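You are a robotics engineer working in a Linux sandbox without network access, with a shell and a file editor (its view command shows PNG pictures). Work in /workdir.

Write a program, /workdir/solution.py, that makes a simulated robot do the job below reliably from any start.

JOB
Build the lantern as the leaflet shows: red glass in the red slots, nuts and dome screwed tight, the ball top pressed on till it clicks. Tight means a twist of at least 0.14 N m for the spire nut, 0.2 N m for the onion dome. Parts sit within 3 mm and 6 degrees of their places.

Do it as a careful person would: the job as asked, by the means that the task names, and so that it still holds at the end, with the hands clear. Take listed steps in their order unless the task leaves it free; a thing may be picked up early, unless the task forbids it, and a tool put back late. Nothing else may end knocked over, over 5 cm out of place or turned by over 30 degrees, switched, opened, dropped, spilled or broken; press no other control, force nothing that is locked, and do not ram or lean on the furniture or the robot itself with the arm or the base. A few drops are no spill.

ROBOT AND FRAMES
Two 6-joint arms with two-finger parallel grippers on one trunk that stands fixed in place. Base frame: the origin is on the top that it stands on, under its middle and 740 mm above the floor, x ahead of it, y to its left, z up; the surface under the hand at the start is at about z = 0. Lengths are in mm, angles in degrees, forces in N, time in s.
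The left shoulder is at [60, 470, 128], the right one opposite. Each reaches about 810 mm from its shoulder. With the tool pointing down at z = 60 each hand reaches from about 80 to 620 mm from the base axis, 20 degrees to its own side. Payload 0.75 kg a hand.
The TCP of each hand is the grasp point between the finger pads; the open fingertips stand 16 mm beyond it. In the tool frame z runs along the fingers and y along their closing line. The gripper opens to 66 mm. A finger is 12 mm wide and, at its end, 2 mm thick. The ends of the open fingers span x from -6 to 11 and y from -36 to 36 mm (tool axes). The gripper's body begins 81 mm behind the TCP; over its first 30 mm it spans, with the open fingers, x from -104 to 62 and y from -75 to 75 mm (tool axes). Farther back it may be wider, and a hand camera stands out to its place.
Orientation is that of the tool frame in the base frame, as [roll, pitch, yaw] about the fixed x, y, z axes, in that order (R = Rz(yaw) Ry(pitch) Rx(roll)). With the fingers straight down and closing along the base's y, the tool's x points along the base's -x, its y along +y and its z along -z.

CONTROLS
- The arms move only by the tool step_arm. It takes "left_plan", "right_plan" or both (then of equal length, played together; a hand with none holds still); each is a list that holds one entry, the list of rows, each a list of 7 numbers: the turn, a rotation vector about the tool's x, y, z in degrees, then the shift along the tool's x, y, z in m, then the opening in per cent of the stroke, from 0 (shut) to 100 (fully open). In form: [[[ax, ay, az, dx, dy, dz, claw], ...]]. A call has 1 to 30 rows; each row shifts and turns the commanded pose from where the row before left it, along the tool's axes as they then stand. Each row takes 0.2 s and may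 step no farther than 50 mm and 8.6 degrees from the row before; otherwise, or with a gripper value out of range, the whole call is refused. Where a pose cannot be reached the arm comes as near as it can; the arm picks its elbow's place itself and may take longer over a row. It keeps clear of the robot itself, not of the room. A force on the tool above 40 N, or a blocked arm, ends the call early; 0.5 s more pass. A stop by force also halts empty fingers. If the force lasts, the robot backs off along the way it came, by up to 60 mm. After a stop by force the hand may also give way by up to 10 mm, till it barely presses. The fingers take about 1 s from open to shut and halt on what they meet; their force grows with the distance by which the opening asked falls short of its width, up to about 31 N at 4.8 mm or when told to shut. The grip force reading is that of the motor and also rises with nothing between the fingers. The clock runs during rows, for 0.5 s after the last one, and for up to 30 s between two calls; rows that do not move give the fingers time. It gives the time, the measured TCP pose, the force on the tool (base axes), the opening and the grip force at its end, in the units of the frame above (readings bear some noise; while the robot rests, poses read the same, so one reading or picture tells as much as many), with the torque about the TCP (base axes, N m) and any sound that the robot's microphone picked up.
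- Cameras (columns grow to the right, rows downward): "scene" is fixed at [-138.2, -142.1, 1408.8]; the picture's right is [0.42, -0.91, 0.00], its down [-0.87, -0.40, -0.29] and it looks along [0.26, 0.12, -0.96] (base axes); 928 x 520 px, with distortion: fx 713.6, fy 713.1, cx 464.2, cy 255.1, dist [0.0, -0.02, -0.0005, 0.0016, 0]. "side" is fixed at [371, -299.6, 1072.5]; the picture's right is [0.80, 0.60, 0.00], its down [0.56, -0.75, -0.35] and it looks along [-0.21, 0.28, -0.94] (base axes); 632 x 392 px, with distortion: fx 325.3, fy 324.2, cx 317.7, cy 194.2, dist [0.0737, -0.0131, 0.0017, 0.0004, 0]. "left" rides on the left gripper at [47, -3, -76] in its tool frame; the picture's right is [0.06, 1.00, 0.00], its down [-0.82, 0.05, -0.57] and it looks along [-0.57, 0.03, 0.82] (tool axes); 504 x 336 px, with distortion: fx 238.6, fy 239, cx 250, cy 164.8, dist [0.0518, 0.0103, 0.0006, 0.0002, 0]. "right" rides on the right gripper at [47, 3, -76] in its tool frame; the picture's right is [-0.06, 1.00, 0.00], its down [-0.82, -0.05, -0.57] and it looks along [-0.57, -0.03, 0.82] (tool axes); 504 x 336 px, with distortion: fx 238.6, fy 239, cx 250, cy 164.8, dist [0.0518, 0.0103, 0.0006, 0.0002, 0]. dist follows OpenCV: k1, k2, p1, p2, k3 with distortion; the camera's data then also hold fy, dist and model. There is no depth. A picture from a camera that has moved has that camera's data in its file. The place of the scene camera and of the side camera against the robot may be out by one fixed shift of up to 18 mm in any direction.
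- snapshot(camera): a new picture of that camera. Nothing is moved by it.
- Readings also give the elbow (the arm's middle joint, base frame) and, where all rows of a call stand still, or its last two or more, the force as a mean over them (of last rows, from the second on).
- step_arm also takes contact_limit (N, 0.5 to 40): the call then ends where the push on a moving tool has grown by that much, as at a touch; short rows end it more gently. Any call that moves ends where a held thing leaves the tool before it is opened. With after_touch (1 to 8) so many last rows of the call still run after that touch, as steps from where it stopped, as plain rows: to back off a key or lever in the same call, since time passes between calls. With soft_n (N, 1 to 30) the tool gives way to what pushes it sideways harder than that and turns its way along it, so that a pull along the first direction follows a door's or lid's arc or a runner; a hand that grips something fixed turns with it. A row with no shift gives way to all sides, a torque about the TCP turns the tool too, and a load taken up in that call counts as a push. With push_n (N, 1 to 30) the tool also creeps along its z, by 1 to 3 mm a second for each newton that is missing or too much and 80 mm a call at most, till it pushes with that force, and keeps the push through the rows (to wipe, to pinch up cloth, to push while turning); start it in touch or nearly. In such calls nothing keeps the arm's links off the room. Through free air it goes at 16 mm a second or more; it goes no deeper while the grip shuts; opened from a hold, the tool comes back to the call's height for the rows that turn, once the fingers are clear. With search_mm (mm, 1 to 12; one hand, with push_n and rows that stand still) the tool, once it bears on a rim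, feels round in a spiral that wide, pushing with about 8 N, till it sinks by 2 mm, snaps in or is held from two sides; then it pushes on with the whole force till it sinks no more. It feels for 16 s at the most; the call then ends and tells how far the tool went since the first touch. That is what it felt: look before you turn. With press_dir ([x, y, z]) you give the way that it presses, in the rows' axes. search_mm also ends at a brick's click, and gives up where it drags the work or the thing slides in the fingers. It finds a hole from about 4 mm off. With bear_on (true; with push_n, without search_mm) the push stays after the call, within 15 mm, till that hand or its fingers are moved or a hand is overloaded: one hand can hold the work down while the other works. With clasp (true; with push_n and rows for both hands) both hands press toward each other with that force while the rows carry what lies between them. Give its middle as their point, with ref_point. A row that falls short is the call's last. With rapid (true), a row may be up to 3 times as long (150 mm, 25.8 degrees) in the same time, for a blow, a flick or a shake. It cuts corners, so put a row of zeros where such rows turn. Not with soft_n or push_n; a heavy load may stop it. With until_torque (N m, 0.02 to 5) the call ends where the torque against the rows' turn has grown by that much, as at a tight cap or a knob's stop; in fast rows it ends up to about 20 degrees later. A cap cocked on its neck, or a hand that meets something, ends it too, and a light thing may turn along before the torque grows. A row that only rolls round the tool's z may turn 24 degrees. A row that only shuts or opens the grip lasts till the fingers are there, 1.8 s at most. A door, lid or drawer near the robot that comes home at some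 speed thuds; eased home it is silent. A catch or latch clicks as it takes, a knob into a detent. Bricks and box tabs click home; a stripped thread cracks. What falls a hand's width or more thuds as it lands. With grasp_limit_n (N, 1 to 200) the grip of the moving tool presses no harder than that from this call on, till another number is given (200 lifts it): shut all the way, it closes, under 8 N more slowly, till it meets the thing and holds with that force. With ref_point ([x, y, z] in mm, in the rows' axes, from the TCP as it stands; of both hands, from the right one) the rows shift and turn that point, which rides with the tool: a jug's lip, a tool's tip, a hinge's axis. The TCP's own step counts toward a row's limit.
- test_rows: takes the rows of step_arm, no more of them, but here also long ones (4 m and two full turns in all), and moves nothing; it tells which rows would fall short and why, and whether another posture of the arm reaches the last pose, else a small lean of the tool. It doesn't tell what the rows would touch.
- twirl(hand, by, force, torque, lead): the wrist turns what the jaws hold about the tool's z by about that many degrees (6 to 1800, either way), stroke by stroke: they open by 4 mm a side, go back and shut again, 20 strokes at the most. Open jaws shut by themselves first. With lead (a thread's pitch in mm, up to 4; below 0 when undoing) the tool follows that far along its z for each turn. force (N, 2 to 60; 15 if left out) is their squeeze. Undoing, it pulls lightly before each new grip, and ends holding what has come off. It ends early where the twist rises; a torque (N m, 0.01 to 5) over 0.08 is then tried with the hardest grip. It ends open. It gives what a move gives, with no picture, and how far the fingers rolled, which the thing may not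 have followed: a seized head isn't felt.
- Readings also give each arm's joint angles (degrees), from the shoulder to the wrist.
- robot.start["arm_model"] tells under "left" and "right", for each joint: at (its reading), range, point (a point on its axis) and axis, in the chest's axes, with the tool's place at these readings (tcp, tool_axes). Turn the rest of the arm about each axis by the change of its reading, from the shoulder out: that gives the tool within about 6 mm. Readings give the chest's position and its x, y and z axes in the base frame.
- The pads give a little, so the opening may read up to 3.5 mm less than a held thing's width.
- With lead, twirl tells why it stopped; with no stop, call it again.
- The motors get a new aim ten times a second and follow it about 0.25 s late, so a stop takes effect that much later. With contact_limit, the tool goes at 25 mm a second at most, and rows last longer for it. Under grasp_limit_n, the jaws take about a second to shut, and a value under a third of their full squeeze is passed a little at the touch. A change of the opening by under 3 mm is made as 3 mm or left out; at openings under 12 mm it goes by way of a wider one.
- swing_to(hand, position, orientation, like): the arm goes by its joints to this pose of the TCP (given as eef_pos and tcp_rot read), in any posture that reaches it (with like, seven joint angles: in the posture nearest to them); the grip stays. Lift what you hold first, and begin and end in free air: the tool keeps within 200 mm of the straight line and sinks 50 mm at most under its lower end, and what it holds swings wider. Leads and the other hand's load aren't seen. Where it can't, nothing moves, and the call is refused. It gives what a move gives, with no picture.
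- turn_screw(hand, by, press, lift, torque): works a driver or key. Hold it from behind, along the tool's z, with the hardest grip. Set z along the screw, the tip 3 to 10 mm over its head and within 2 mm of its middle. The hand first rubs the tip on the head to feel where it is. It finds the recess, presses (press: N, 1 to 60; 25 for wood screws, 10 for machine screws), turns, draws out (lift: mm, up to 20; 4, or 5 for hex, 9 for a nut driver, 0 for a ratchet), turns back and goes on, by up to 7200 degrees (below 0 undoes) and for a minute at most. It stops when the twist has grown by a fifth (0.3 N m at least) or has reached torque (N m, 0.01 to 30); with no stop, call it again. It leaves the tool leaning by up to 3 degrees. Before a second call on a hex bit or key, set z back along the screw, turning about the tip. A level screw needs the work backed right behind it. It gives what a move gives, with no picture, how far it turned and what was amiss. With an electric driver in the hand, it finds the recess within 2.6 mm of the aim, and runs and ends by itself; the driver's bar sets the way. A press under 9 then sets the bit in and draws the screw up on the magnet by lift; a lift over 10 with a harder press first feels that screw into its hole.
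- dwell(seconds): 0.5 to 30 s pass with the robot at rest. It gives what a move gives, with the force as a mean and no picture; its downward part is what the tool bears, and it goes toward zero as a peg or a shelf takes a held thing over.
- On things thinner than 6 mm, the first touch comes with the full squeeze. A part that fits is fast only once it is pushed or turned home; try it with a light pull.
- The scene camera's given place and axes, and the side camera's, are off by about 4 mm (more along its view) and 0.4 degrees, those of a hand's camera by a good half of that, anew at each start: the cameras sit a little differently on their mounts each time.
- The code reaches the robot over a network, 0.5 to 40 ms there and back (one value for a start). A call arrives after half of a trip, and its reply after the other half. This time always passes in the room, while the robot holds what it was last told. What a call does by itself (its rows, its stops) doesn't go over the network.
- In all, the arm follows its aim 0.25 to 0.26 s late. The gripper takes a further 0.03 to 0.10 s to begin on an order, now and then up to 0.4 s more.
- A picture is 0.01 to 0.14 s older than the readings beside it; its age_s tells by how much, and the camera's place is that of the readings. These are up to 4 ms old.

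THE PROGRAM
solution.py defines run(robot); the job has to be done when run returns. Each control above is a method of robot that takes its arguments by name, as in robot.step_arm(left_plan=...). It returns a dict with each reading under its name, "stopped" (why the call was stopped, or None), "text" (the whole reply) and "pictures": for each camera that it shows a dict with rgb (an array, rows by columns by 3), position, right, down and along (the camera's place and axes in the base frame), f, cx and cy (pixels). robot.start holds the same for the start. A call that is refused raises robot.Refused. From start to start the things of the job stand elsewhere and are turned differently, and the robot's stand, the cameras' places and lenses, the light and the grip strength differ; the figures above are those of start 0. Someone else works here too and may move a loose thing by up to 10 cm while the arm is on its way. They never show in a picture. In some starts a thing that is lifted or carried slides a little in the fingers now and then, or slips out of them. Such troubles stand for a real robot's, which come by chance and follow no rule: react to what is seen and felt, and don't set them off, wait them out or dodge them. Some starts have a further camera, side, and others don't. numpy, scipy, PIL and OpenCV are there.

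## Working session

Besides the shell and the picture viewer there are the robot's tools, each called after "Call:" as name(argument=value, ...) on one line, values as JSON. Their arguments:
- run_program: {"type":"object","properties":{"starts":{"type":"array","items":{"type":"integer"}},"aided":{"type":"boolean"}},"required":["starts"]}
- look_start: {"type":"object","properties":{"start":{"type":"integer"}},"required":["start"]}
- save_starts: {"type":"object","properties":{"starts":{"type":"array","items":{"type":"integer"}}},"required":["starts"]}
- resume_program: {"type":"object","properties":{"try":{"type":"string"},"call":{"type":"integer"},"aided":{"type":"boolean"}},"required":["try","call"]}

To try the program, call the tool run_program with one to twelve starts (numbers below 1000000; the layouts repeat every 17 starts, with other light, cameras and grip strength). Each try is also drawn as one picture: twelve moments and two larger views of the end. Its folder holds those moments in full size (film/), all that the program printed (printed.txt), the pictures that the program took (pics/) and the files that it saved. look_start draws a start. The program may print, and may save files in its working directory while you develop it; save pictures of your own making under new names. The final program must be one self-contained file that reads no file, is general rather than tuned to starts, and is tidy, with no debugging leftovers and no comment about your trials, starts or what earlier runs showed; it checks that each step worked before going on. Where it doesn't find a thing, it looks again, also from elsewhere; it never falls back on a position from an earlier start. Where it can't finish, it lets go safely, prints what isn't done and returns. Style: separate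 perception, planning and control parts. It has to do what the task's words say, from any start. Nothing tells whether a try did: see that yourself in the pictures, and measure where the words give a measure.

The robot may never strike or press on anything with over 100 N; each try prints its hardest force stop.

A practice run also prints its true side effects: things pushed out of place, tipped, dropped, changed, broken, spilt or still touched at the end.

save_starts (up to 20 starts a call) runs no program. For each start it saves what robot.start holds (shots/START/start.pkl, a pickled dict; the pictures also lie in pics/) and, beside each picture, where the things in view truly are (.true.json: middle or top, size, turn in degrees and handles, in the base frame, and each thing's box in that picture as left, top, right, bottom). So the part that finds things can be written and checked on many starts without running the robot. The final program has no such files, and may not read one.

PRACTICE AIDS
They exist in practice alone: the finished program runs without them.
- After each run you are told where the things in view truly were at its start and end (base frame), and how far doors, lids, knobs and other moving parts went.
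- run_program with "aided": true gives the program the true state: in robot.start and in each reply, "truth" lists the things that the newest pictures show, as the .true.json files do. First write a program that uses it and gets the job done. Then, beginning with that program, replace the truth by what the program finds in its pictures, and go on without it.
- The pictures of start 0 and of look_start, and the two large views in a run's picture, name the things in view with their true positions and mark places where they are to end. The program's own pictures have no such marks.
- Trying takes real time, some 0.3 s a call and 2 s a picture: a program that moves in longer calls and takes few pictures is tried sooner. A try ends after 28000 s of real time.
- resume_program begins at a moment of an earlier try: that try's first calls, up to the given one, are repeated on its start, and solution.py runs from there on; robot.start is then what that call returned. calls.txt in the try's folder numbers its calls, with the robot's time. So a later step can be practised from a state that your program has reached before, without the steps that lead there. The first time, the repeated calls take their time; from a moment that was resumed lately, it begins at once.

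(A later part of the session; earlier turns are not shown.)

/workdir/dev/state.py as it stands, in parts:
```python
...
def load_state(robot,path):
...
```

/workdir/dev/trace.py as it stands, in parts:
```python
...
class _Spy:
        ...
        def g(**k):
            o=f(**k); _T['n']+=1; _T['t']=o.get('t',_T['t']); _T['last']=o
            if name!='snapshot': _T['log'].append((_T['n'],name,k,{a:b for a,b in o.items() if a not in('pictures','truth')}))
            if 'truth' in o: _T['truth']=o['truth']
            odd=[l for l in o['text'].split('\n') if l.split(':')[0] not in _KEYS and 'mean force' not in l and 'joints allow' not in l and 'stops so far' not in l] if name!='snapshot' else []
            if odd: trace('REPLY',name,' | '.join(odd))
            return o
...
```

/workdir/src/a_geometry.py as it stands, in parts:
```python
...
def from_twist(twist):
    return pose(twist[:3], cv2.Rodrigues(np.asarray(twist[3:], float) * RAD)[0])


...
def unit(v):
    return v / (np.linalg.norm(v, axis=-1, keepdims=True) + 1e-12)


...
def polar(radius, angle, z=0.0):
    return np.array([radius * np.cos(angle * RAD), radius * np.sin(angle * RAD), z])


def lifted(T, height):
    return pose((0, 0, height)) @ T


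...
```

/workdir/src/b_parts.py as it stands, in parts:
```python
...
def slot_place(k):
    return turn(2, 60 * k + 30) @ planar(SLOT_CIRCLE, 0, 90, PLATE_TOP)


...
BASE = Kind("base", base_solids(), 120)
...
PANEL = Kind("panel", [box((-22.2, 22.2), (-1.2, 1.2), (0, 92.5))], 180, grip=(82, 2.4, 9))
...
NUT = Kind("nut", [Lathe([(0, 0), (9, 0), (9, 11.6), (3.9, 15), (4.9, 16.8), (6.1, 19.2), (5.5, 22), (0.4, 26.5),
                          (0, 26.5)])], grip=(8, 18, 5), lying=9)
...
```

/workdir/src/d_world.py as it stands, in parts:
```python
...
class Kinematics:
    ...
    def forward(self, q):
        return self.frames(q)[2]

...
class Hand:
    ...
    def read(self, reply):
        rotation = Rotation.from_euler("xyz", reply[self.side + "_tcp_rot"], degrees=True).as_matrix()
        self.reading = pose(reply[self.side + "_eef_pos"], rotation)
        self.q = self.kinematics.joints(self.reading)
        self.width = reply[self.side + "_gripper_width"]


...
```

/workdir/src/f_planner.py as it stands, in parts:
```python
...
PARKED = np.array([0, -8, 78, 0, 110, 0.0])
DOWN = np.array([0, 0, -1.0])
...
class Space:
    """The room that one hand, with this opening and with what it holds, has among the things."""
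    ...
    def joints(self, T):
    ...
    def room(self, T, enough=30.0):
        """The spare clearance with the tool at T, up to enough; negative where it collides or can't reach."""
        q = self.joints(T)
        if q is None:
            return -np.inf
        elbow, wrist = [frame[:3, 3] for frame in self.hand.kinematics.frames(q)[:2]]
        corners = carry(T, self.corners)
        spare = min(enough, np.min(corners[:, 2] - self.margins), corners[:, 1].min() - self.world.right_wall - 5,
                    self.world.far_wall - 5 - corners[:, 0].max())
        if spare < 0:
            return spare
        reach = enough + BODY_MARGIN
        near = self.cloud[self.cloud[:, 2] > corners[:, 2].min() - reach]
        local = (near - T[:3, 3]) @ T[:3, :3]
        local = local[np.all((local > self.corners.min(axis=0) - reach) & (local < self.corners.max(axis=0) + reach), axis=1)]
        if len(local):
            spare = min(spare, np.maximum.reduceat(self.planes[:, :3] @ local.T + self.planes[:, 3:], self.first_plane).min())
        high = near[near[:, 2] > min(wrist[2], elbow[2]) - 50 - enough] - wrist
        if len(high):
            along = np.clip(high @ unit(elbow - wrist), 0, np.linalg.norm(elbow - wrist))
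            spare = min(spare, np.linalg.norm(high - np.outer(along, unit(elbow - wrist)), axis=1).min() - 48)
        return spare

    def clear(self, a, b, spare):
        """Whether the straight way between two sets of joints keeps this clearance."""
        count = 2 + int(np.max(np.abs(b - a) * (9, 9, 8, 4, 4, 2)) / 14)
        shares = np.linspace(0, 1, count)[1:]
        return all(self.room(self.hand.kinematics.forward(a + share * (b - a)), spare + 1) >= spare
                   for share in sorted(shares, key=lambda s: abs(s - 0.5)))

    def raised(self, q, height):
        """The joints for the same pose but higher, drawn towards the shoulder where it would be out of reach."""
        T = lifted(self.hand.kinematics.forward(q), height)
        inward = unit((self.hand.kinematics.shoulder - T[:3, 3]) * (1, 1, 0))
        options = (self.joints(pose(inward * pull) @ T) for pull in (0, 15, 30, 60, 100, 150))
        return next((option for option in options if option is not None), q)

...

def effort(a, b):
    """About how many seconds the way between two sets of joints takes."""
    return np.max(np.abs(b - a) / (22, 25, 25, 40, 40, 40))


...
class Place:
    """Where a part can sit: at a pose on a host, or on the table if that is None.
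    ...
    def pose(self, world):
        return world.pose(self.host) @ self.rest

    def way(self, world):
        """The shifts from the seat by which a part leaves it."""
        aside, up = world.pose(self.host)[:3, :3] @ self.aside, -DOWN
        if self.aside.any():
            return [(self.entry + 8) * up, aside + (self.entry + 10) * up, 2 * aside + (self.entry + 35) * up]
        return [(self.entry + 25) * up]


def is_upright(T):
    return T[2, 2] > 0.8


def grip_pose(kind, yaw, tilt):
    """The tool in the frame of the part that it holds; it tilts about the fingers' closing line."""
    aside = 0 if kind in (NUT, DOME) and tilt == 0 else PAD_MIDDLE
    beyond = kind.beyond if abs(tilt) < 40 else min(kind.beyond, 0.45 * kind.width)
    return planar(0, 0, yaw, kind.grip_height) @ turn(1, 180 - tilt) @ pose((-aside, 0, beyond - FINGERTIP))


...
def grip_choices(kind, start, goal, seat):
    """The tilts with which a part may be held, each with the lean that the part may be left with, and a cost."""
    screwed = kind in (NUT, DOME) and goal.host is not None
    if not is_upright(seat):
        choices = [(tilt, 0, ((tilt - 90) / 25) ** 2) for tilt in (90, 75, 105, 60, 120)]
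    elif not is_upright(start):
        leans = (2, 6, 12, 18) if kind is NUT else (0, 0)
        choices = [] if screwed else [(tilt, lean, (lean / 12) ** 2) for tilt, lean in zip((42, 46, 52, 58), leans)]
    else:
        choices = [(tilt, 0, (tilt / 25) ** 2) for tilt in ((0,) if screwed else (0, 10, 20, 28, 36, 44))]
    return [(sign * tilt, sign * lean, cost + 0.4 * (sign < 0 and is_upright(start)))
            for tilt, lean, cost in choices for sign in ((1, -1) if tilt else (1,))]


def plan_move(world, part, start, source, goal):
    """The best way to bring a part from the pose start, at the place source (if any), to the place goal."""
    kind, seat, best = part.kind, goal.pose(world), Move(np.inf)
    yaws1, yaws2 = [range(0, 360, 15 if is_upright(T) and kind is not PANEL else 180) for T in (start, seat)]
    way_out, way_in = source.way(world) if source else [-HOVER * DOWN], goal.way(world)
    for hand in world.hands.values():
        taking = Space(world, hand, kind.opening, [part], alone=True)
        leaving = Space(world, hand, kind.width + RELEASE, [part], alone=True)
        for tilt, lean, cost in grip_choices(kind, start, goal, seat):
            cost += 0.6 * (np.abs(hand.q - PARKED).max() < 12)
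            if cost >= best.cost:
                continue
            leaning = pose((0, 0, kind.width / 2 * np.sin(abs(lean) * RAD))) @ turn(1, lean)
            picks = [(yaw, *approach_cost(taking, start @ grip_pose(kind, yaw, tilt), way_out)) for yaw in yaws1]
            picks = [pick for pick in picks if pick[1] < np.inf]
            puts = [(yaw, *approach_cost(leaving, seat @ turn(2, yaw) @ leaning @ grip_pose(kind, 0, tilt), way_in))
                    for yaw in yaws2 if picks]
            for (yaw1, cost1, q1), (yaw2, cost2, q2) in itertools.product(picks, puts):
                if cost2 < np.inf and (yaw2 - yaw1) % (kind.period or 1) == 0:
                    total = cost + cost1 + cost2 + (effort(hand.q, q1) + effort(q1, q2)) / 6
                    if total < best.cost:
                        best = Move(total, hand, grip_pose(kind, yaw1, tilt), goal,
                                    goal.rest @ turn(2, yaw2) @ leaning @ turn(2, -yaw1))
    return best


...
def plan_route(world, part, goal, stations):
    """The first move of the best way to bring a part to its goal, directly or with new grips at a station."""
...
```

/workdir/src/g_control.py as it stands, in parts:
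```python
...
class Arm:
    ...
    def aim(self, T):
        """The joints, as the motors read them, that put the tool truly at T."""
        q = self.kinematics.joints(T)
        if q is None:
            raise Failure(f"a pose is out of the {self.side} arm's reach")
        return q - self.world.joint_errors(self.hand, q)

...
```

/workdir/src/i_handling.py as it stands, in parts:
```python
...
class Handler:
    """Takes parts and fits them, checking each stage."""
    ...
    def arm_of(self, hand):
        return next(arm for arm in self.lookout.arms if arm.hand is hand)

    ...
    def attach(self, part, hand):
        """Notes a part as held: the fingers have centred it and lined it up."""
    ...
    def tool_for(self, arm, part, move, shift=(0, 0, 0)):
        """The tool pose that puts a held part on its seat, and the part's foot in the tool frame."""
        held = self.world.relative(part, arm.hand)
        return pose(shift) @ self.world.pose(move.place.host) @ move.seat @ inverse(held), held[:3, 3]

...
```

```bash
cd /workdir && cat src/i_handling.py dev/x3.py dev/x4.py dev/state.py dev/trace.py dev/build.py dev/t22.py dev/lib.py dev/mont.py
```

```text
# ======================================================================================
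# Skills: handling
# ======================================================================================

class Missing(Failure):
    """A part is not where it was believed to be."""


class Handler:
    """Takes parts and fits them, checking each stage."""

    def __init__(self, lookout):
        self.lookout, self.world = lookout, lookout.world

    def arm_of(self, hand):
        return next(arm for arm in self.lookout.arms if arm.hand is hand)

    def observe_host(self, view, host):
        """Measures the rack or the lantern that a part stands on or is to go on."""
        for root in [thing for thing in lineage(host) if thing.parent is None]:
            T = self.world.pose(root)
            self.lookout.observe(view, root, level_spread(T, 0.2, 0.1, 0, 0), level_spread(T, 3, 3, 0, 0))
            for thing in self.world.present([root]):
                if thing.kind in (ROOF, DOME) and root in lineage(thing):
                    self.lookout.observe(view, thing, level_spread(np.eye(4), 0.1, 0.05, 0, 0))

    def observe_loose(self, view, part):
        """Measures a part that is about to be taken."""
        self.observe_host(view, part.parent)
        T = self.world.pose(part)
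        spreads = [level_spread(T, 0.7, 1.0, 0.1, 0.3)] + ([] if part.parent else [level_spread(T, 5, 12, 0.1, 0.3)])
        if not self.lookout.observe(view, part, *spreads):
            raise Missing(f"the {part.kind.name} is not where it was")

    def grip_spread(self, part, sigmas):
        """The covariance of a held part that may shift and turn about the grip, with sigmas in the tool's axes."""
        about = pose((0, 0, part.kind.grip_height), part.rest[:3, :3].T)
        return adjoint(about) @ np.diag(np.square(sigmas)) @ adjoint(about).T

    def attach(self, part, hand):
        """Notes a part as held: the fingers have centred it and lined it up."""
        T = self.world.relative(part, hand)
        grip_point = carry(T, (0, 0, part.kind.grip_height))
        z = unit(T[:3, 2] * (1, 0, 1))
        y = np.array([0, np.sign(T[1, 1]), 0]) if part.kind is PANEL else unit(np.cross(z, T[:3, 0]))
        T = pose(grip_point * (1, 0, 1), np.array([np.cross(y, z), y, z]).T) @ pose((0, 0, -part.kind.grip_height))
        self.world.put(part, hand, T, np.zeros(6))
        self.world.loosen(part, self.grip_spread(part, (0.7, 0.3, 0.7, 0.4, 1.0, 1.0 if part.kind is ROOF else 0.3)))

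    def check_width(self, arm, part):
        if not max(part.kind.width - 4, 0.3) < arm.hand.width < part.kind.width + 2:
            raise Missing(f"the {part.kind.name} is not in the {arm.side} hand")

    def take(self, part, move):
        arm, kind = self.lookout.use(self.arm_of(move.hand)), part.kind
        way = part.place.way(self.world) if part.place else [-35 * DOWN]
        pad = carry(inverse(move.grip), (0, 0, kind.grip_height))
        arm.travel(lifted(self.world.pose(part) @ move.grip, HOVER), kind.opening)
        self.observe_loose(arm.view(), part)
        arm.settle(self.world.pose(part) @ move.grip, pad, (18, 8))
        self.observe_loose(arm.view(), part)
        arm.settle(self.world.pose(part) @ move.grip, pad, (4, 0.5), (1.0, 1.2, 2.0))
        width = arm.grip(0)
        trace("gripped", kind.name, width, arm.reply[arm.side + "_grip_force"])
        self.check_width(arm, part)
        self.attach(part, arm.hand)
        arm.shift(way)
        trace("lifted", arm.hand.width, self.world.pose(part)[:3, 3])
        self.check_width(arm, part)
        return arm

    def check_held(self, arm, part, host):
        """Measures how a part sits in the fingers, and the host that it is to go on."""
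        self.check_width(arm, part)
        view = arm.view()
        self.observe_host(view, host)
        twist = 1.0 if part.kind is ROOF else 0.05
        seen = self.lookout.observe(view, part, self.grip_spread(part, (0.4, 0.05, 0.7, 0.1, 1.2, twist / 2)),
                                    self.grip_spread(part, (2.5, 0.1, 4.0, 0.3, 6.0, 3 * twist)))
        trace("held", seen, arm.hand.width, self.world.x[part.index], "spread", self.world.spread(part, host))
        return seen

    def tool_for(self, arm, part, move, shift=(0, 0, 0)):
        """The tool pose that puts a held part on its seat, and the part's foot in the tool frame."""
        held = self.world.relative(part, arm.hand)
        return pose(shift) @ self.world.pose(move.place.host) @ move.seat @ inverse(held), held[:3, 3]

    def height_over(self, part, move):
        return (self.world.pose(part) - self.world.pose(move.place.host) @ move.seat)[2, 3]

    def align(self, arm, part, move, shift=(0, 0, 0)):
        """Holds a part just over the height where it starts to enter its place."""
        entry = move.place.entry
        arm.settle(*self.tool_for(arm, part, move, shift), [entry + 12])
        self.check_held(arm, part, move.place.host)
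        arm.settle(*self.tool_for(arm, part, move, shift), (entry + 8.5, entry + 5.5, entry + 3),
                   (0.6, 2.5, 0.4 if part.kind is ROOF else 1.5))

    def sink(self, arm, part, move, height, shift=(0, 0, 0), speed=20.0):
        """Commands a held part down to a height over its seat and tells which it has reached."""
        T, foot = self.tool_for(arm, part, move, shift)
        arm.lower(lifted(T, height), foot, speed)
        trace("sink", height, "reached", self.height_over(part, move), arm.error(lifted(T, height), foot), arm.reply[arm.side + "_force"])
        return self.height_over(part, move)

    def bring(self, arm, part, move):
        """Carries a held part to its place and stops over it."""
        way = move.place.way(self.world)
        arm.travel(self.tool_for(arm, part, move, way[-1])[0], still=0)
        if len(way) > 1:
            arm.settle(*self.tool_for(arm, part, move, way[1]), (8, 4))
            self.check_held(arm, part, move.place.host)
            arm.settle(*self.tool_for(arm, part, move, way[1]), [2])

    def enter(self, arm, part, move):
        """Lowers a held part till its place guides it; where it comes down on a rim, it is lifted and aimed anew."""
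        entry = move.place.entry
        inside = max(entry - 4, 0.55 * entry)
        for k in range(9):
            shift = polar(0 if k < 2 else 0.6 + 0.15 * k, 137.5 * k)
            self.align(arm, part, move, shift)
            if any(self.sink(arm, part, move, entry - depth, shift) < inside for depth in (6, 10)):
                return
            arm.rise(14)
        raise Failure(f"the {part.kind.name} doesn't go into its place")

    def slide_home(self, arm, part, move):
        heights = np.arange(move.place.entry - 30, 5, -30)
        if len(heights):
            arm.settle(*self.tool_for(arm, part, move), heights)
        return self.sink(arm, part, move, -4)

    def let_go(self, arm, part, move):
        arm.relax()
        arm.opening = min(part.kind.width + RELEASE, FULL_OPENING)
        arm.play(arm.led([arm.goal] * 3))
        self.settled(part, move)
        arm.rise(HOVER)

    def settled(self, part, move):
        rest = move.place.rest
        if is_upright(rest):
            rest = planar(*rest[:2, 3], heading(move.seat[:, 0]), rest[2, 3])
        self.world.put(part, move.place.host, rest, (1, 1, 1.5, 0.7, 0.7, 0.5) if move.place.host else level_spread(rest, 2.5, 3))
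        part.place = move.place

    def check_placed(self, arm, part):
        view = arm.view()
        self.observe_host(view, part.parent) if part.kind not in (ROOF, DOME) else None
        seen = self.lookout.observe(view, part)
        trace("placed", part.kind.name, seen, self.world.x[part.index])
        return seen

    def put(self, arm, part, move):
        self.bring(arm, part, move)
        if move.place.host:
            self.enter(arm, part, move)
            self.slide_home(arm, part, move)
        else:
            self.align(arm, part, move)
            self.sink(arm, part, move, -2)
        self.let_go(arm, part, move)
        self.check_placed(arm, part)


def setup(robot):
    L=Lookout(robot); W=L.world
    base=W.add(BASE); leaflet=W.add(LEAFLET); crack=W.add(COLUMN_RACK); prack=W.add(PANEL_RACK)
    cols=[W.add(COLUMN) for k in range(6)]; pans=[W.add(PANEL) for k in range(6)]
    for k in range(6):
        W.put(cols[k],crack,rack_place(k),[1,1,.2,.5,.5,0]); W.put(pans[k],prack,rack_place(k,60),[1,.5,.3,2.5,.3,1])
    rest=[W.add(k) for k in (ROOF,SOCKET,CANDLE,DOME,BALL,NUT,NUT,NUT)]
    views=L.scan()
    trace(L.find_base(base,views), W.pose(base)[:2,3])
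    L.find_surroundings(leaflet,views)
    cal=[]
    for a in L.arms[::-1]: cal+=L.calibrate(a,base); trace(a.side,W.x[a.hand.index],W.x[a.hand.camera.index])
    L.resolve_sixth_turn(base,cal[::3])
    L.find_surroundings(leaflet,views+cal)
    W.far_wall,W.right_wall=table_edges(W,views); trace('walls',W.far_wall,W.right_wall)
    reds=red_slots(W,cal,base)
    pickle.dump((W.x,W.P,base.rest),open('w.pkl','wb'))
    L.find([crack,prack]+rest,L.discover([crack,prack]+rest,views+cal))
    redp=[pans.index(p) for p in red_panels(W,views+cal,pans)]
    for t in W.things: trace(t.kind.name,t.lost,W.pose(t)[:3,3],heading(W.pose(t)[:,0]),W.pose(t)[2,2])
    save_state(L,'found',reds=reds,redp=redp)
    return L,dict(reds=reds,redp=redp)
def run(robot):
    L,ex=setup(robot); W=L.world; H=Handler(L)
    of=lambda k:[t for t in W.things if t.kind is k]
    base=of(BASE)[0]
    def attempt(part,*a):
        for k in range(2):
            try: return H.slide_on(part,*a)
            except Missing as e:
                trace(e); p=W.pose(part)[:3,3]; part.lost=True; L.find([part],[p])
    attempt(of(SOCKET)[0],base,planar(0,0,0,PLATE_TOP),6); save_state(L,'socket',**ex)
    attempt(of(CANDLE)[0],base,planar(0,0,0,PLATE_TOP+6),22); save_state(L,'candle',**ex)
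    sh=W.hands['left'].kinematics.shoulder
    order=sorted(range(6),key=lambda k:-np.linalg.norm((W.pose(base)@rod_place(k))[:2,3]-sh[:2]))
    cols=sorted(of(COLUMN),key=lambda c:W.pose(c)[1,3])
    for k,c in zip(order,cols):
        attempt(c,base,rod_place(k,PLATE_TOP),(SHORT_ROD if k%2 else LONG_ROD)-PLATE_TOP); save_state(L,f'column{k}',**ex)


import glob
def resume(robot,name):
    for f in sorted(glob.glob(f'/workdir/runs/*/state_{name}.pkl'))[::-1]:
        d=pickle.load(open(f,'rb'))
        if all(np.linalg.norm(c[:3,3]-robot.start[s+'_eef_pos'])<30 for (c,_,_),s in zip(d['arms'],('left','right'))): print('resume',f); return load_state(robot,f)
def slot(base,k): return Place(base,slot_place(k),SLOT_TOP-PLATE_TOP,polar(12,60*k+30))
def fetch(H,part,goal,stations):
    W=H.world
    for k in range(4):
        try:
            move=plan_route(W,part,goal,stations())
            if move.hand is None: raise Failure('no plan')
            trace('move',part.kind.name,move.hand.side,move.cost,'tilt',-np.arcsin(move.grip[2,0])/RAD,'direct',move.place is goal,(W.pose(move.place.host)@move.seat)[:3,3])
            arm=H.take(part,move)
            if move.place is goal: return arm,move
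            H.put(arm,part,move)
        except Missing as e:
            trace(e); H.arm_of(move.hand).rise(40); p=W.pose(part)[:3,3]; part.lost=True; H.lookout.find([part],[p])
def run(robot):
    L,ex=resume(robot,'column?'); W=L.world; H=Handler(L)
    of=lambda k:[t for t in W.things if t.kind is k]
    base=of(BASE)[0]; pans=of(PANEL); sh=W.hands['left'].kinematics.shoulder
    for p in pans: p.place=Place(p.parent,p.rest,10)
    for red in (True,False):
        slots=sorted([k for k in range(6) if (k in ex['reds'])==red],key=lambda k:-np.linalg.norm((W.pose(base)@slot_place(k))[:2,3]-sh[:2]))
        ps=sorted([p for i,p in enumerate(pans) if (i in ex['redp'])==red],key=lambda p:W.pose(p)[1,3])
        for i,(k,p) in enumerate(zip(slots,ps)):
            arm,move=fetch(H,p,slot(base,k),lambda:[slot(base,j) for j in slots[i+1:]]); H.put(arm,p,move)
    save_state(L,'panels',**ex)
    roof=of(ROOF)[0]; goal=Place(base,planar(0,0,0,COLUMN_TOP),LONG_ROD-COLUMN_TOP)
    arm,move=fetch(H,roof,goal,lambda:free_spots(W,roof,goal)); H.put(arm,roof,move)
    save_state(L,'roof',**ex)


def save_state(L,name,**extra):
    W=L.world; nodes=[None]+list(W.hands.values())+W.things
    d=dict(x=W.x,P=W.P,things=[(t.kind.name,nodes.index(t.parent),t.rest,t.lost) for t in W.things],places=[t.place and (t.place.rest,t.place.entry,t.place.aside) for t in W.things],walls=(W.far_wall,W.right_wall),
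           qs=[(h.q,h.width) for h in W.hands.values()],cams=[h.camera.rest for h in W.hands.values()],kin=[h.kinematics.__dict__ for h in W.hands.values()],arms=[(a.command,a.opening,a.trim) for a in L.arms],extra=extra,n=_T['n'])
    pickle.dump(d,open(f'state_{name}.pkl','wb')); trace('CHECKPOINT',name,'call',_T['n'])
def load_state(robot,path):
    d=pickle.load(open(path,'rb')); s=int(path.split('start')[1].split('/')[0].split('_')[0])
    L=Lookout.__new__(Lookout); W=L.world=World(pickle.load(open(f'/workdir/shots/{s%17}/start.pkl','rb')))
    kinds={k.name:k for k in globals().values() if isinstance(k,Kind)}
    for t in d['things']: W.add(kinds[t[0]])
    nodes=[None]+list(W.hands.values())+W.things
    for t,(_,p,r,l) in zip(W.things,d['things']): t.parent,t.rest,t.lost=nodes[p],r,l
    for t,p in zip(W.things,d.get('places',[])): t.place=p and Place(t.parent,*p)
    W.x,W.P=d['x'],d['P']; W.far_wall,W.right_wall=d['walls']
    for h,c,k in zip(W.hands.values(),d['cams'],d['kin']):
        h.camera.rest=c; h.kinematics.__dict__.update(k)
        if robot and 'left_eef_pos' in robot.start: h.read(robot.start)
    if not robot:
        for h,(q,w) in zip(W.hands.values(),d.get('qs',[])): h.q,h.width=q,w
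    L.arms=[Arm(robot,W,s) for s in('left','right')]
    for a,(c,o,t) in zip(L.arms,d['arms']): a.command,a.opening,a.trim=c,o,t
    if robot and 'left_eef_pos' not in robot.start: L.arms[0].note(robot.dwell(seconds=0.5))
    for a in L.arms: a.relax()
    _T['n']=d['n']; _T['L']=L
    return L,d['extra']


# ---- development tracing ----
import pickle, time as _time
np.set_printoptions(linewidth=220,suppress=True,precision=2)
_T={'t':0,'n':0,'pic':0,'robot':None,'log':[]}
def _fmt(a):
    if isinstance(a,(float,np.floating)): return f'{a:.2f}'
    return str(a).replace('np.float64','').replace('np.float32','')
def trace(*a): print(f"[{_T['n']} {_T['t']:.0f}s]",*map(_fmt,a),flush=True)
def _draw(world,view,items,name):
    pic=view.picture; s=2
    im=cv2.resize((255*(pic.rgb[...,::-1]/255)**.8).astype(np.uint8),None,fx=s,fy=s,interpolation=cv2.INTER_CUBIC)
    for sh,T,others,col in items:
        for p in Outline(pic,sh,T,others).pixels: cv2.circle(im,tuple(((p+.5)*s*16-8).astype(int)),10,col,-1,cv2.LINE_AA,4)
    cv2.imwrite(name,im,[cv2.IMWRITE_JPEG_QUALITY,85])
def trace_fit(world,view,thing,fit,which=()):
    E=world.relative(thing,view.hand.camera,view); n=getattr(view,'n',0)
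    if fit is None: trace('fit',n,thing.kind.name,None)
    else: trace('fit',n,thing.kind.name,'match',fit.match,'n',fit.count,'cost',fit.cost,'d',to_twist(inverse(E)@fit.T),*(['LOOSE'] if which and not which[0] else []))
    o=world.in_view(view,[thing])
    _draw(world,view,[(thing.kind.shape,E,o,(255,0,255))]+([(thing.kind.shape,fit.T,o,(0,255,0))] if fit else []),f"f{n:04d}_{thing.kind.name.replace(' ','_')}.jpg")
_init=Lookout.__init__
def _init2(self,robot): _init(self,robot); _T['L']=self
Lookout.__init__=_init2
_travel=Arm.travel
def _travel2(self,T,*a,**k):
    try: return _travel(self,T,*a,**k)
    except Failure as e:
        save_state(_T['L'],f"noway{_T['n']}",T=T,side=self.side); raise
Arm.travel=_travel2
_view=Arm.view
def _view2(self):
    v=_view(self); v.n=_T['n']; return v
Arm.view=_view2
class _Spy:
    def __init__(s,r): s._r=r; s.start=r.start; s.Refused=r.Refused
    def __getattr__(s,name):
        f=getattr(s._r,name)
        def g(**k):
            o=f(**k); _T['n']+=1; _T['t']=o.get('t',_T['t']); _T['last']=o
            if name!='snapshot': _T['log'].append((_T['n'],name,k,{a:b for a,b in o.items() if a not in('pictures','truth')}))
            if 'truth' in o: _T['truth']=o['truth']
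            odd=[l for l in o['text'].split('\n') if l.split(':')[0] not in _KEYS and 'mean force' not in l and 'joints allow' not in l and 'stops so far' not in l] if name!='snapshot' else []
            if odd: trace('REPLY',name,' | '.join(odd))
            return o
        return g
_KEYS={'t','chest position','chest axes'}|{h+'_'+k for h in('left','right') for k in('eef_pos','tcp_rot','force','wrist_torque','gripper_width','grip_force','joint angles','elbow')}
_run=run
def run(robot):
    t0=_time.time()
    try: _run(_Spy(robot))
    except Exception:
        import traceback; print(''.join(traceback.format_exc().splitlines(True)[-12:]))
    finally:
        if 'L' in _T: save_state(_T['L'],'end')
        pickle.dump(_T['log'],open('log.pkl','wb')); trace('real',_time.time()-t0,'cpu',_time.process_time())
import glob,sys
files=sorted(glob.glob('/workdir/src/[a-y]_*.py'))+[sys.argv[1] if len(sys.argv)>1 else '/workdir/src/z_job.py']
for extra in sys.argv[2:]: files.append(extra)
open('/workdir/solution.py','w').write('\n'.join(open(f).read().rstrip('\n')+'\n' for f in files))
from lib import *
L,ex=load_state(None,'/workdir/runs/007_start5/state_column0.pkl'); W=L.world
for h in W.hands.values(): h.q=PARKED.copy()
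of=lambda k:[t for t in W.things if t.kind is k]; base=of(BASE)[0]; H=Handler(L)
p=min(of(PANEL),key=lambda p:W.pose(p)[1,3]); p.place=Place(p.parent,p.rest,10); g=Place(base,slot_place(2),10,polar(12,150))
m=plan_route(W,p,g,[]); arm=H.arm_of(m.hand); arm.hand.q=arm.aim(W.pose(p)@m.grip); H.attach(p,arm.hand); arm.hand.q=arm.aim(lifted(arm.tool,35)); arm.hand.width=1.3
T=H.tool_for(arm,p,m,g.way(W)[-1])[0]; S=Space(W,arm.hand,1.3); a,b=arm.kinematics.joints(arm.tool),S.joints(T); print(a,b,S.room(arm.tool),S.room(T))
for hgt in (25,50,90,140,200):
    ra,rb=S.raised(a,hgt),S.raised(b,hgt); f=arm.kinematics.forward
    print(hgt,f(rb)[:3,3]-T[:3,3],[round(float(min(S.room(f(u+s*(v-u))) for s in np.linspace(0,1,20))),1) for u,v in ((a,ra),(ra,rb),(rb,b))])
L,ex=load_state(None,'/workdir/runs/007_start0/state_column2.pkl'); W=L.world
n=[t for t in W.things if t.kind is NUT][2]; print(W.pose(n))
for h in W.hands.values():
    S=Space(W,h,NUT.opening,[n],alone=True)
    print(h.side,[(y,t,[round(float(S.room(lifted(W.pose(n)@grip_pose(NUT,y,t),z))),1) for z in (0,45)]) for y,sg in((0,1),(180,-1)) for t in sg*np.array((46,58,75,90,105,120))])
import glob,os,pickle,json,time,sys
def trace(*a): print(*a)
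def trace_fit(*a): pass
for f in sorted(glob.glob('/workdir/src/[a-y]_*.py')): exec(compile(open(f).read(),f,'exec'))
from mont import mont
np.set_printoptions(linewidth=200,suppress=True,precision=2)
def campose(d):
    u,_,v=np.linalg.svd(np.array([d['right'],d['down'],d['along']]).T); return pose(d['position'],u@v)
def loadpic(f):
    d=json.load(open(f[:-4]+'.json')); d['rgb']=cv2.imread(f)[...,::-1].copy(); return d
def draw(pic,items,s=2,crop=None,others=[],gamma=1,sp=3):
    im=cv2.resize((255*(pic.rgb[...,::-1]/255)**gamma).astype(np.uint8),None,fx=s,fy=s,interpolation=cv2.INTER_CUBIC)
    for i,(sh,T) in enumerate(items):
        o=Outline(pic,sh,T,others+items[:i]+items[i+1:],sp)
        for p,t in zip(o.pixels,o.on_table): cv2.circle(im,tuple(((p+.5)*s*16-8).astype(int)),10 if s<4 else 16,(0,255,0) if t else (255,0,255),-1,cv2.LINE_AA,4)
    if crop is not None:
        x0,y0,x1,y1=[max(0,int(c*s)) for c in crop]; im=im[y0:y1,x0:x1]
    return im
def tune(make,x0,views,steps,rounds=3,cov=np.diag([2,2,2,.7,.7,.7])**2):
    """views: list of [pic,T,others]; coordinate search on sharp edge score."""
    x=dict(x0)
    def score(x,update=False):
        sh=make(**x); t=0
        for v in views:
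            f=refine(v[0],sh,v[1],cov if len(v)<4 else v[3],v[2],np.zeros(6))
            if f is None: continue
            t+=f.match
            if update: v[1]=f.T
        return t/len(views)
    for r in range(rounds):
        score(x,True)
        for k,st in steps.items():
            st=st/(1.4**r); ds=np.array([-1,0,1.])*st; sc=[score({**x,k:x[k]+d}) for d in ds]
            a,b,_=np.polyfit(ds,sc,2); x[k]=round(x[k]+(np.clip(-b/2/a,-st,st) if a<0 else ds[np.argmax(sc)]),2)
        print({k:float(v) for k,v in x.items()},round(score(x,True),3),flush=True)
    return x
def mkview(W,e):
    h=W.hands[e['h']]; h.read(e['o']); return View(h,e['pic'])
def calib(s,run='004'):
    st=pickle.load(open(f'/workdir/shots/{s}/start.pkl','rb')); W=World(st)
    L=pickle.load(open(f'/workdir/runs/{run}_start{s}/log.pkl','rb'))
    t=[t for t in json.load(open(f'/workdir/shots/{s}/pics/000_scene.true.json'))['things'] if 'base' in t['name']][0]
    B=W.add(BASE); W.put(B,None,planar(*t['centre'][:2],t['yaw']+60),[3,3,.5,0.05,0.05,2]); V=[]
    for e in L:
        if e['kind']=='pic' and e['h'] in W.hands:
            v=mkview(W,e); V.append(v)
            if e['tag']=='base':
                f=W.fit(v,B); W.absorb(v,B,f); v.cost=f.cost
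    return W,V
def load_run(run):
    """World with calibrated errors and all views of a try."""
    s=int(run.split('start')[1]); D=f'/workdir/runs/{run}'
    st=pickle.load(open(f'/workdir/shots/{s%17}/start.pkl','rb'))
    for h in('left','right'): st['pictures'][h]=loadpic(f'{D}/pics/000_{h}.png')
    W=World(st); base=W.add(BASE); x,P,rest=pickle.load(open(D+'/w.pkl','rb')); n=len(W.x); W.x=x[:n].copy(); W.P=P[:n,:n].copy(); base.rest=rest; base.lost=False
    V=[]
    for f in sorted(glob.glob(D+'/pics/*.png')):
        h=f[:-4].split('_')[-1]
        if h in W.hands and '/000_' not in f: v=View(W.hands[h],loadpic(f)); v.width=66; v.n=f.split('/')[-1][:3]; V.append(v)
    return W,base,V
def topview(a): return np.ascontiguousarray((np.clip(a,0,1)*255).astype(np.uint8).transpose(1,0,*range(2,a.ndim))[::-1,::-1])
def joint_log(run):
    """per hand: list of (n, t, q_cmd rows, q_read, width, options)"""
    s=int(run.split('start')[1].split('_')[0]); st=pickle.load(open(f'/workdir/shots/{s%17}/start.pkl','rb')); W=World(st)
    L=pickle.load(open(f'/workdir/runs/{run}/log.pkl','rb')); out={'left':[],'right':[]}; cmd={}
    for n,name,k,o in L:
        for h,H in W.hands.items():
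            if name=='swing_to' and k['hand']==h: cmd[h]=pose(k['position'],Rotation.from_euler('xyz',k['orientation'],degrees=True).as_matrix())
            if name=='step_arm' and h+'_plan' in k and h in cmd:
                qs=[H.kinematics.joints(cmd[h])]
                for r in k[h+'_plan'][0]:
                    cmd[h]=cmd[h]@from_twist(np.r_[np.array(r[3:6])*1000,r[:3]]); qs.append(H.kinematics.joints(cmd[h]))
                H.read(o)
                if not o['stopped'] and all(q is not None for q in qs): out[h].append((n,o['t'],np.array(qs),H.q.copy(),H.width,o))
    return out,W
_T={'n':0}
exec(open('/workdir/dev/state.py').read())
def load_views(W,run,ns=None):
    D=f'/workdir/runs/{run}'; V={}
    log={n:o for n,_,_,o in pickle.load(open(D+'/log.pkl','rb'))}
    calls=[int(l.split()[0]) for l in open(D+'/calls.txt') if 'snapshot' in l]
    files=sorted([f for f in glob.glob(D+'/pics/*.png') if '/000_' not in f],key=lambda f:int(f.split('/')[-1].split('_')[0]))
    for n,f in zip(calls[::-1],files[::-1]):
        h=f[:-4].split('_')[-1]
        if h in W.hands and (ns is None or n in ns):
            v=View(W.hands[h],loadpic(f)); v.n=n; v.width=log[max(k for k in log if k<=n)][h+'_gripper_width']; V[n]=v
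    return V
def crop_at(W,v,t,r=28,s=7,shape=None,T=None,dots=True):
    T=W.relative(t,v.hand.camera,v) if T is None else T; sh=shape or t.kind.shape; c=v.picture.project(carry(T,sh.centre)[None])[0]
    return draw(v.picture,[(sh,T)] if dots else [],s,(c[0]-r,c[1]-r,c[0]+r,c[1]+r),gamma=.8)
import sys,cv2,numpy as np
def mont(ims,cols,scale=1.0,out='/tmp/a.png'):
    ims=[np.dstack([i]*3) if i.ndim==2 else i for i in ims]
    ims=[cv2.resize(i,None,fx=scale,fy=scale,interpolation=cv2.INTER_CUBIC if scale>1 else cv2.INTER_AREA) for i in ims]
    h=max(i.shape[0] for i in ims);w=max(i.shape[1] for i in ims)
    rows=-(-len(ims)//cols)
    M=np.zeros((rows*h,cols*w,3),np.uint8)
    for k,i in enumerate(ims):
        M[k//cols*h:k//cols*h+i.shape[0],k%cols*w:k%cols*w+i.shape[1]]=i
    cv2.imwrite(out,M)
if __name__=='__main__':
    ims=[]
    for f in sys.argv[3:]:
        i=cv2.imread(f); cv2.putText(i,f.split('/')[-1][:-4],(3,12),0,0.4,(0,255,0),1); ims.append(i)
    mont(ims,int(sys.argv[1]),float(sys.argv[2]))
```

View /workdir/start0/pics/000_scene.png

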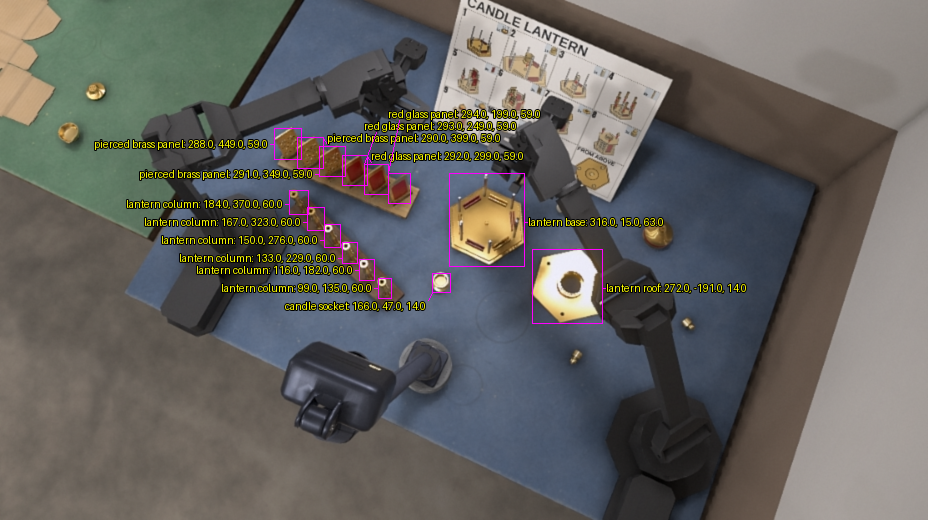

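```bash
cd /workdir && export OMP_NUM_THREADS=1 OPENBLAS_NUM_THREADS=1 && python3 - <<'E'
import re
f='src/f_planner.py'; s=open(f).read()
a=s.index("    def raised(self, q, height):"); b=s.index("def effort(a, b):")
s=s[:a]+'''    def exits(self, q, spare):
        """Joints higher up that are reached from q on a clear way; the tool leans or draws in where it is short of reach."""
        T = self.hand.kinematics.forward(q)
        inward = unit((self.hand.kinematics.shoulder - T[:3, 3]) * (1, 1, 0))
        here = self.room(T)
        need = min(spare, here - 1.5) if np.isfinite(here) else -np.inf
        found = [(q, need)]
        for height in (25, 50, 90, 140, 200):
            for lean, pull in ((0, 0), (7, 0), (14, 0), (0, 40), (22, 0), (22, 40), (0, 100), (22, 100), (22, 170)):
                rotation = from_twist(np.r_[0, 0, 0, lean * np.cross(inward, DOWN)])[:3, :3] @ T[:3, :3]
                option = self.joints(pose(T[:3, 3] + pull * inward - height * DOWN, rotation))
                if option is not None and self.clear(q, option, need):
                    found.append((option, spare))
                    break
        return found

    def path(self, start, goal):
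        """A list of joints from start to goal along which the hand stays clear, or None."""
        middle = np.array([(start[0] + goal[0]) / 2, 0, 85, 0, 95, (start[5] + goal[5]) / 2])
        if self.clear(start, goal, 20):
            return [start, goal]
        for spare in (25.0, 15.0, 6.0, 1.0):
            ways = [([start, a, *via, b, goal], min(need1, need2) if not via and min(need1, need2) > spare - 6 else spare)
                    for (a, need1), (b, need2) in itertools.product(self.exits(start, spare), self.exits(goal, spare))
                    for via in ([], [middle])]
            for points, need in sorted(ways, key=lambda way: sum(effort(a, b) for a, b in zip(way[0], way[0][1:]))):
                if all(self.clear(a, b, need) for a, b in zip(points[1:], points[2:-1])):
                    return [start] + [b for a, b in zip(points, points[1:]) if b is not a]
        return None


'''+s[b:]
open(f,'w').write(s)
E
cat > dev/t22.py <<'E'
from lib import *
L,ex=load_state(None,'/workdir/runs/007_start5/state_column0.pkl'); W=L.world
for h in W.hands.values(): h.q=PARKED.copy()
of=lambda k:[t for t in W.things if t.kind is k]; base=of(BASE)[0]; H=Handler(L)
p=min(of(PANEL),key=lambda p:W.pose(p)[1,3]); p.place=Place(p.parent,p.rest,10); g=Place(base,slot_place(2),10,polar(12,150))
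m=plan_route(W,p,g,[]); arm=H.arm_of(m.hand); arm.hand.q=arm.aim(W.pose(p)@m.grip); H.attach(p,arm.hand); arm.hand.q=arm.aim(lifted(arm.tool,35)); arm.hand.width=1.3
T=H.tool_for(arm,p,m,g.way(W)[-1])[0]; S=Space(W,arm.hand,1.3); a,b=arm.kinematics.joints(arm.tool),S.joints(T); print(a,b,S.room(arm.tool),S.room(T))
t=time.time(); P=S.path(a,b); print(time.time()-t); f=arm.kinematics.forward
for u,v in zip(P,P[1:]): print(v,f(v)[:3,3],f(v)[:3,2],round(float(min(S.room(f(u+s*(v-u))) for s in np.linspace(0,1,20))),1))
print(arm.kinematics.__dict__)
L,ex=load_state(None,'/workdir/runs/007_start0/state_column2.pkl'); W=L.world
n=[t for t in W.things if t.kind is NUT][2]; print(W.pose(n)); print(W.pose(W.things[1]))
for h in W.hands.values():
  for nm,wo in (('all',[]),('noleaf',[W.things[1]])):
    S=Space(W,h,NUT.opening,[n]+wo,alone=True)
    print(h.side,nm,[(y,int(t),[round(float(S.room(lifted(W.pose(n)@grip_pose(NUT,y,t),z))),1) for z in (0,45)]) for y,sg in((0,1),(180,-1)) for t in sg*np.array((46,58,66,75,90))])
E
cd dev && python3 t22.py
```

```text
[-48.73  26.93  77.86   9.93  57.27 -28.71] [-79.81  51.75  34.35  15.56  81.15 -51.13] 22.98607187728429 12.700122678490196
0.16998004913330078
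[-48.73  25.88  74.51   9.49  61.61 -27.85] [405.48 120.24 161.61] [ 0.31 -0.14 -0.94] 23.0
[-81.08  30.73  36.7   18.3   78.28 -52.78] [204.68 -55.99 350.37] [ 0.39 -0.49 -0.78] 26.4
[-79.81  51.75  34.35  15.56  81.15 -51.13] [215.28 -94.55 150.37] [ 0.3  -0.17 -0.94] 12.7
{'shoulder': array([ 60. , 470. , 128.1]), 'upper': np.float64(305.8916474832224), 'fore': np.float64(300.01834943883017), 'hand': np.float64(199.70766134527742)}
[[ -0.    -0.08  -1.   441.92]
 [  0.    -1.     0.08  -8.59]
 [ -1.    -0.     0.     8.56]
 [  0.     0.     0.     1.  ]]
[[  1.     0.03   0.   560.  ]
 [ -0.03   1.     0.    10.  ]
 [  0.     0.     1.     0.  ]
 [  0.     0.     0.     1.  ]]
left all [(0, 46, [-0.5, -14.4]), (0, 58, [-24.3, -12.2]), (0, 66, [-21.1, -5.0]), (0, 75, [-18.4, 7.8]), (0, 90, [-inf, -inf]), (180, -46, [-21.9, -14.4]), (180, -58, [-22.0, -12.2]), (180, -66, [-22.0, -6.8]), (180, -75, [-21.0, 0.9]), (180, -90, [-inf, -inf])]
left noleaf [(0, 46, [-0.5, -14.4]), (0, 58, [-24.3, -12.2]), (0, 66, [-21.1, -5.0]), (0, 75, [-18.4, 7.8]), (0, 90, [-inf, -inf]), (180, -46, [-21.9, -14.4]), (180, -58, [-22.0, -12.2]), (180, -66, [-22.0, -6.8]), (180, -75, [-21.0, 0.9]), (180, -90, [-inf, -inf])]
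right all [(0, 46, [-0.5, -14.4]), (0, 58, [-24.3, -12.2]), (0, 66, [-21.1, -5.0]), (0, 75, [-18.4, 7.8]), (0, 90, [-inf, -inf]), (180, -46, [-21.9, -14.4]), (180, -58, [-22.0, -12.2]), (180, -66, [-22.0, -6.8]), (180, -75, [-21.0, 0.9]), (180, -90, [-inf, -inf])]
right noleaf [(0, 46, [-0.5, -14.4]), (0, 58, [-24.3, -12.2]), (0, 66, [-21.1, -5.0]), (0, 75, [-18.4, 7.8]), (0, 90, [-inf, -inf]), (180, -46, [-21.9, -14.4]), (180, -58, [-22.0, -12.2]), (180, -66, [-22.0, -6.8]), (180, -75, [-21.0, 0.9]), (180, -90, [-inf, -inf])]
```

```bash
cd /workdir && export OMP_NUM_THREADS=1 OPENBLAS_NUM_THREADS=1 && python3 - <<'E'
f='src/f_planner.py'; s=open(f).read()
s=s.replace('''        if spare < 0:
            return spare
        reach =''','''        if spare < 0 or corners[:, 2].min() < -0.5:
            return min(spare, -1.0)
        reach =''')
s=s.replace("for tilt in (90, 75, 105, 60, 120)]","for tilt in (90, 82, 98, 72, 108, 60, 120)]")
s=s.replace('''    yaws1, yaws2 = [range(0, 360, 15 if is_upright(T) and kind is not PANEL else 180) for T in (start, seat)]
''','''    yaws1, yaws2 = [range(0, 360, 15 if is_upright(T) and kind is not PANEL else 180) for T in (start, seat)]
    if not is_upright(start) and not is_upright(seat):
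        yaws1 = [yaw + roll for yaw in yaws1 for roll in (0, -9, 9)]
''')
open(f,'w').write(s)
E
cat dev/t20.py; python3 dev/build.py dev/x4.py dev/state.py dev/trace.py
```

```text
from lib import *
for run,name in (('007_start0','column2'),('007_start5','column0')):
    L,ex=load_state(None,f'/workdir/runs/{run}/state_{name}.pkl'); W=L.world
    for h in W.hands.values(): h.q=PARKED.copy()
    of=lambda k:[t for t in W.things if t.kind is k]; base=of(BASE)[0]
    slot=lambda k:Place(base,slot_place(k),10,polar(12,60*k+30))
    def show(name,part,goal,st):
        t=time.time(); m=plan_route(W,part,goal,st); print(name,m.hand and (m.hand.side,round(m.cost,1),round(-np.arcsin(m.grip[2,0])/RAD),m.place is goal,(W.pose(m.place.host)@m.seat)[:3,3]),round(time.time()-t,1))
    p=of(PANEL)[1]; p.place=Place(p.parent,p.rest,10)
    for k in range(6): show(k,p,slot(k),[slot((k+2)%6),slot((k+4)%6)])
    g=Place(base,planar(0,0,0,112),13.6); show('roof',of(ROOF)[0],g,free_spots(W,of(ROOF)[0],g))
    for k,n in enumerate(of(NUT)):
        g=Place(base,rod_place(2*k,116),9.6); show(f'nut {W.pose(n)[:2,3]}',n,g,free_spots(W,n,g))
    g=Place(base,planar(0,0,0,130),10); show('dome',of(DOME)[0],g,free_spots(W,of(DOME)[0],g))
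    g=Place(base,planar(0,0,0,178),7); show('ball',of(BALL)[0],g,free_spots(W,of(BALL)[0],g))
```

Call:
resume_program(try="007_start5", call=307, aided=true)

```text
start 5: the program ran to its end; ended at 719 s after 270 calls; force stops 0; side effects: none; picture: runs/009_start5/film.png
truly, at the start (base frame, mm): lantern base middle [247.0, -27.0, 63.0], turned -89.0 degrees; candle socket middle [512.0, -415.0, 14.0], turned 11.0 degrees; short candle middle [388.0, -121.0, 29.0], turned -100.0 degrees; lantern column middle [130.0, 351.0, 60.0], turned -62.0 degrees; pierced brass panel middle [373.0, 370.0, 59.0], turned -24.0 degrees; lantern column middle [153.0, 307.0, 60.0], turned -62.0 degrees; red glass panel middle [388.0, 221.0, 59.0], turned -24.0 degrees; lantern column middle [176.0, 263.0, 60.0], turned -62.0 degrees; pierced brass panel middle [378.0, 320.0, 59.0], turned -24.0 degrees; lantern column middle [199.0, 219.0, 60.0], turned -62.0 degrees; red glass panel middle [394.0, 171.0, 59.0], turned -24.0 degrees; lantern column middle [223.0, 174.0, 60.0], turned -62.0 degrees; pierced brass panel middle [383.0, 270.0, 59.0], turned -24.0 degrees; lantern column middle [246.0, 130.0, 60.0], turned -62.0 degrees; red glass panel middle [399.0, 121.0, 59.0], turned -24.0 degrees; lantern roof middle [261.0, -277.0, 14.0], turned -84.0 degrees
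truly, at the end (base frame, mm): lantern base middle [247.0, -27.0, 63.0], turned -89.0 degrees; candle socket middle [247.0, -26.0, 30.0], turned 175.0 degrees; short candle middle [248.0, -26.0, 57.0], turned -76.0 degrees; lantern column middle [246.0, 35.0, 64.0], turned -11.0 degrees; pierced brass panel middle [272.0, 19.0, 63.0], turned -29.0 degrees; lantern column middle [193.0, 4.0, 64.0], turned -74.0 degrees; red glass panel middle [221.0, 20.0, 63.0], turned -149.0 degrees; lantern column middle [300.0, 5.0, 64.0], turned -59.0 degrees; pierced brass panel middle [193.0, -27.0, 63.0], turned -89.0 degrees; lantern column middle [194.0, -59.0, 64.0], turned -74.0 degrees; red glass panel middle [303.0, -26.0, 63.0], turned -89.0 degrees; lantern column middle [301.0, -57.0, 64.0], turned -75.0 degrees; pierced brass panel middle [273.0, -72.0, 63.0], turned -149.0 degrees; lantern column middle [247.0, -89.0, 64.0], turned -73.0 degrees; red glass panel middle [220.0, -75.0, 63.0], turned -29.0 degrees; lantern roof middle [245.0, -364.0, 14.0], turned -84.0 degrees
 -0.07  0.01 -0.08 -2.21]
[562 699s] fit 554 roof match 0.64 n 248 cost 1.62 d [-0.04 -0.42  0.1   0.05 -0.05  0.05]
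[562 699s] fit 535 roof match 0.64 n 158 cost 0.78 d [-0.16  0.13 -0.33  0.08 -0.03  0.02]
[562 699s] fit 537 roof match 0.65 n 147 cost 0.10 d [-0.04  0.01 -0.05  0.03 -0.04 -0.  ]
[562 699s] sixth turn gain roof 0.59
[562 699s] fit 556 roof match 0.85 n 235 cost 0.10 d [ 0.18  0.01 -0.12 -0.01 -0.01  0.01]
[562 699s] fit 554 roof match 0.84 n 247 cost 0.88 d [-0.31 -0.09 -0.01 -0.   -0.01 -0.  ]
[562 699s] fit 535 roof match 0.70 n 174 cost 0.23 d [ 0.01  0.05 -0.19  0.   -0.03  0.02]
[562 699s] fit 537 roof match 0.79 n 159 cost 0.21 d [ 0.03 -0.11 -0.12 -0.01 -0.02  0.02]
[562 699s] big roof 0.21 [ 280. -272.]
[562 699s] move roof right 1.02 tilt 0.00 direct True [253.32 -26.14 111.8 ]
[564 704s] fit 564 roof match 0.63 n 331 cost 5.24 d [-0.55  1.17  0.   -0.46 -0.16  0.  ]
[565 706s] settle 18 [ 0.94 -0.4  -0.24  0.19  0.04 -0.01] [0. 0. 0. 0. 0. 0.]
[566 707s] settle 8 [ 0.83 -0.06 -0.92  0.23 -0.05 -0.04] [-0.66  0.28  0.12 -0.06 -0.01  0.  ]
[567 707s] fit 567 roof match 0.56 n 421 cost 4.85 d [ 0.5   0.1  -0.06 -0.24  0.67 -0.01]
[568 708s] settle 4 [ 0.82 -1.43 -0.25  0.11 -0.26  0.07] [-0.66  0.28  0.12 -0.06 -0.01  0.  ]
[569 709s] settle 0.50 [ 0.19 -0.14 -0.08 -0.07 -0.02  0.27] [-1.23  1.28  0.25 -0.09  0.07 -0.04]
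[570 710s] gripped roof 55.80 22.80
[570 710s] the roof is not in the right hand
[577 719s] big roof 0.93 [ 252. -364.]
[577 719s] fit 573 roof match 0.57 n 220 cost 6.53 d [-1.23  1.47 -0.34 -0.06 -0.48 -1.75]
[577 719s] fit 577 roof match 0.58 n 316 cost 8.47 d [ 0.89 -0.44 -0.08 -0.13 -0.03 -0.08]
[577 719s] fit 575 roof match 0.61 n 259 cost 1.27 d [-0.07 -0.28  0.05 -0.08 -0.05 -0.01]
[577 719s] sixth turn gain roof 0.42
[577 719s] fit 573 roof match 0.73 n 214 cost 1.25 d [ 0.09  0.14 -0.14 -0.09 -0.03 -0.2 ]
[577 719s] fit 577 roof match 0.71 n 317 cost 3.81 d [ 0.03 -0.63 -0.07  0.    0.01  0.04]
[577 719s] fit 575 roof match 0.74 n 269 cost 0.67 d [-0.18  0.06  0.14 -0.01  0.02 -0.02]
[577 719s] big roof 0.20 [ 300. -448.]
Traceback (most recent call last):
  File "solution.py", line 1848, in run
    try: _run(_Spy(robot))
         ~~~~^^^^^^^^^^^^^
  File "solution.py", line 1766, in run
    arm,move=fetch(H,roof,goal,lambda:free_spots(W,roof,goal)); H.put(arm,roof,move)
    ^^^^^^^^
TypeError: cannot unpack non-iterable NoneType object

[577 719s] CHECKPOINT end call 577
[577 719s] real 480.54 cpu 30.06
```

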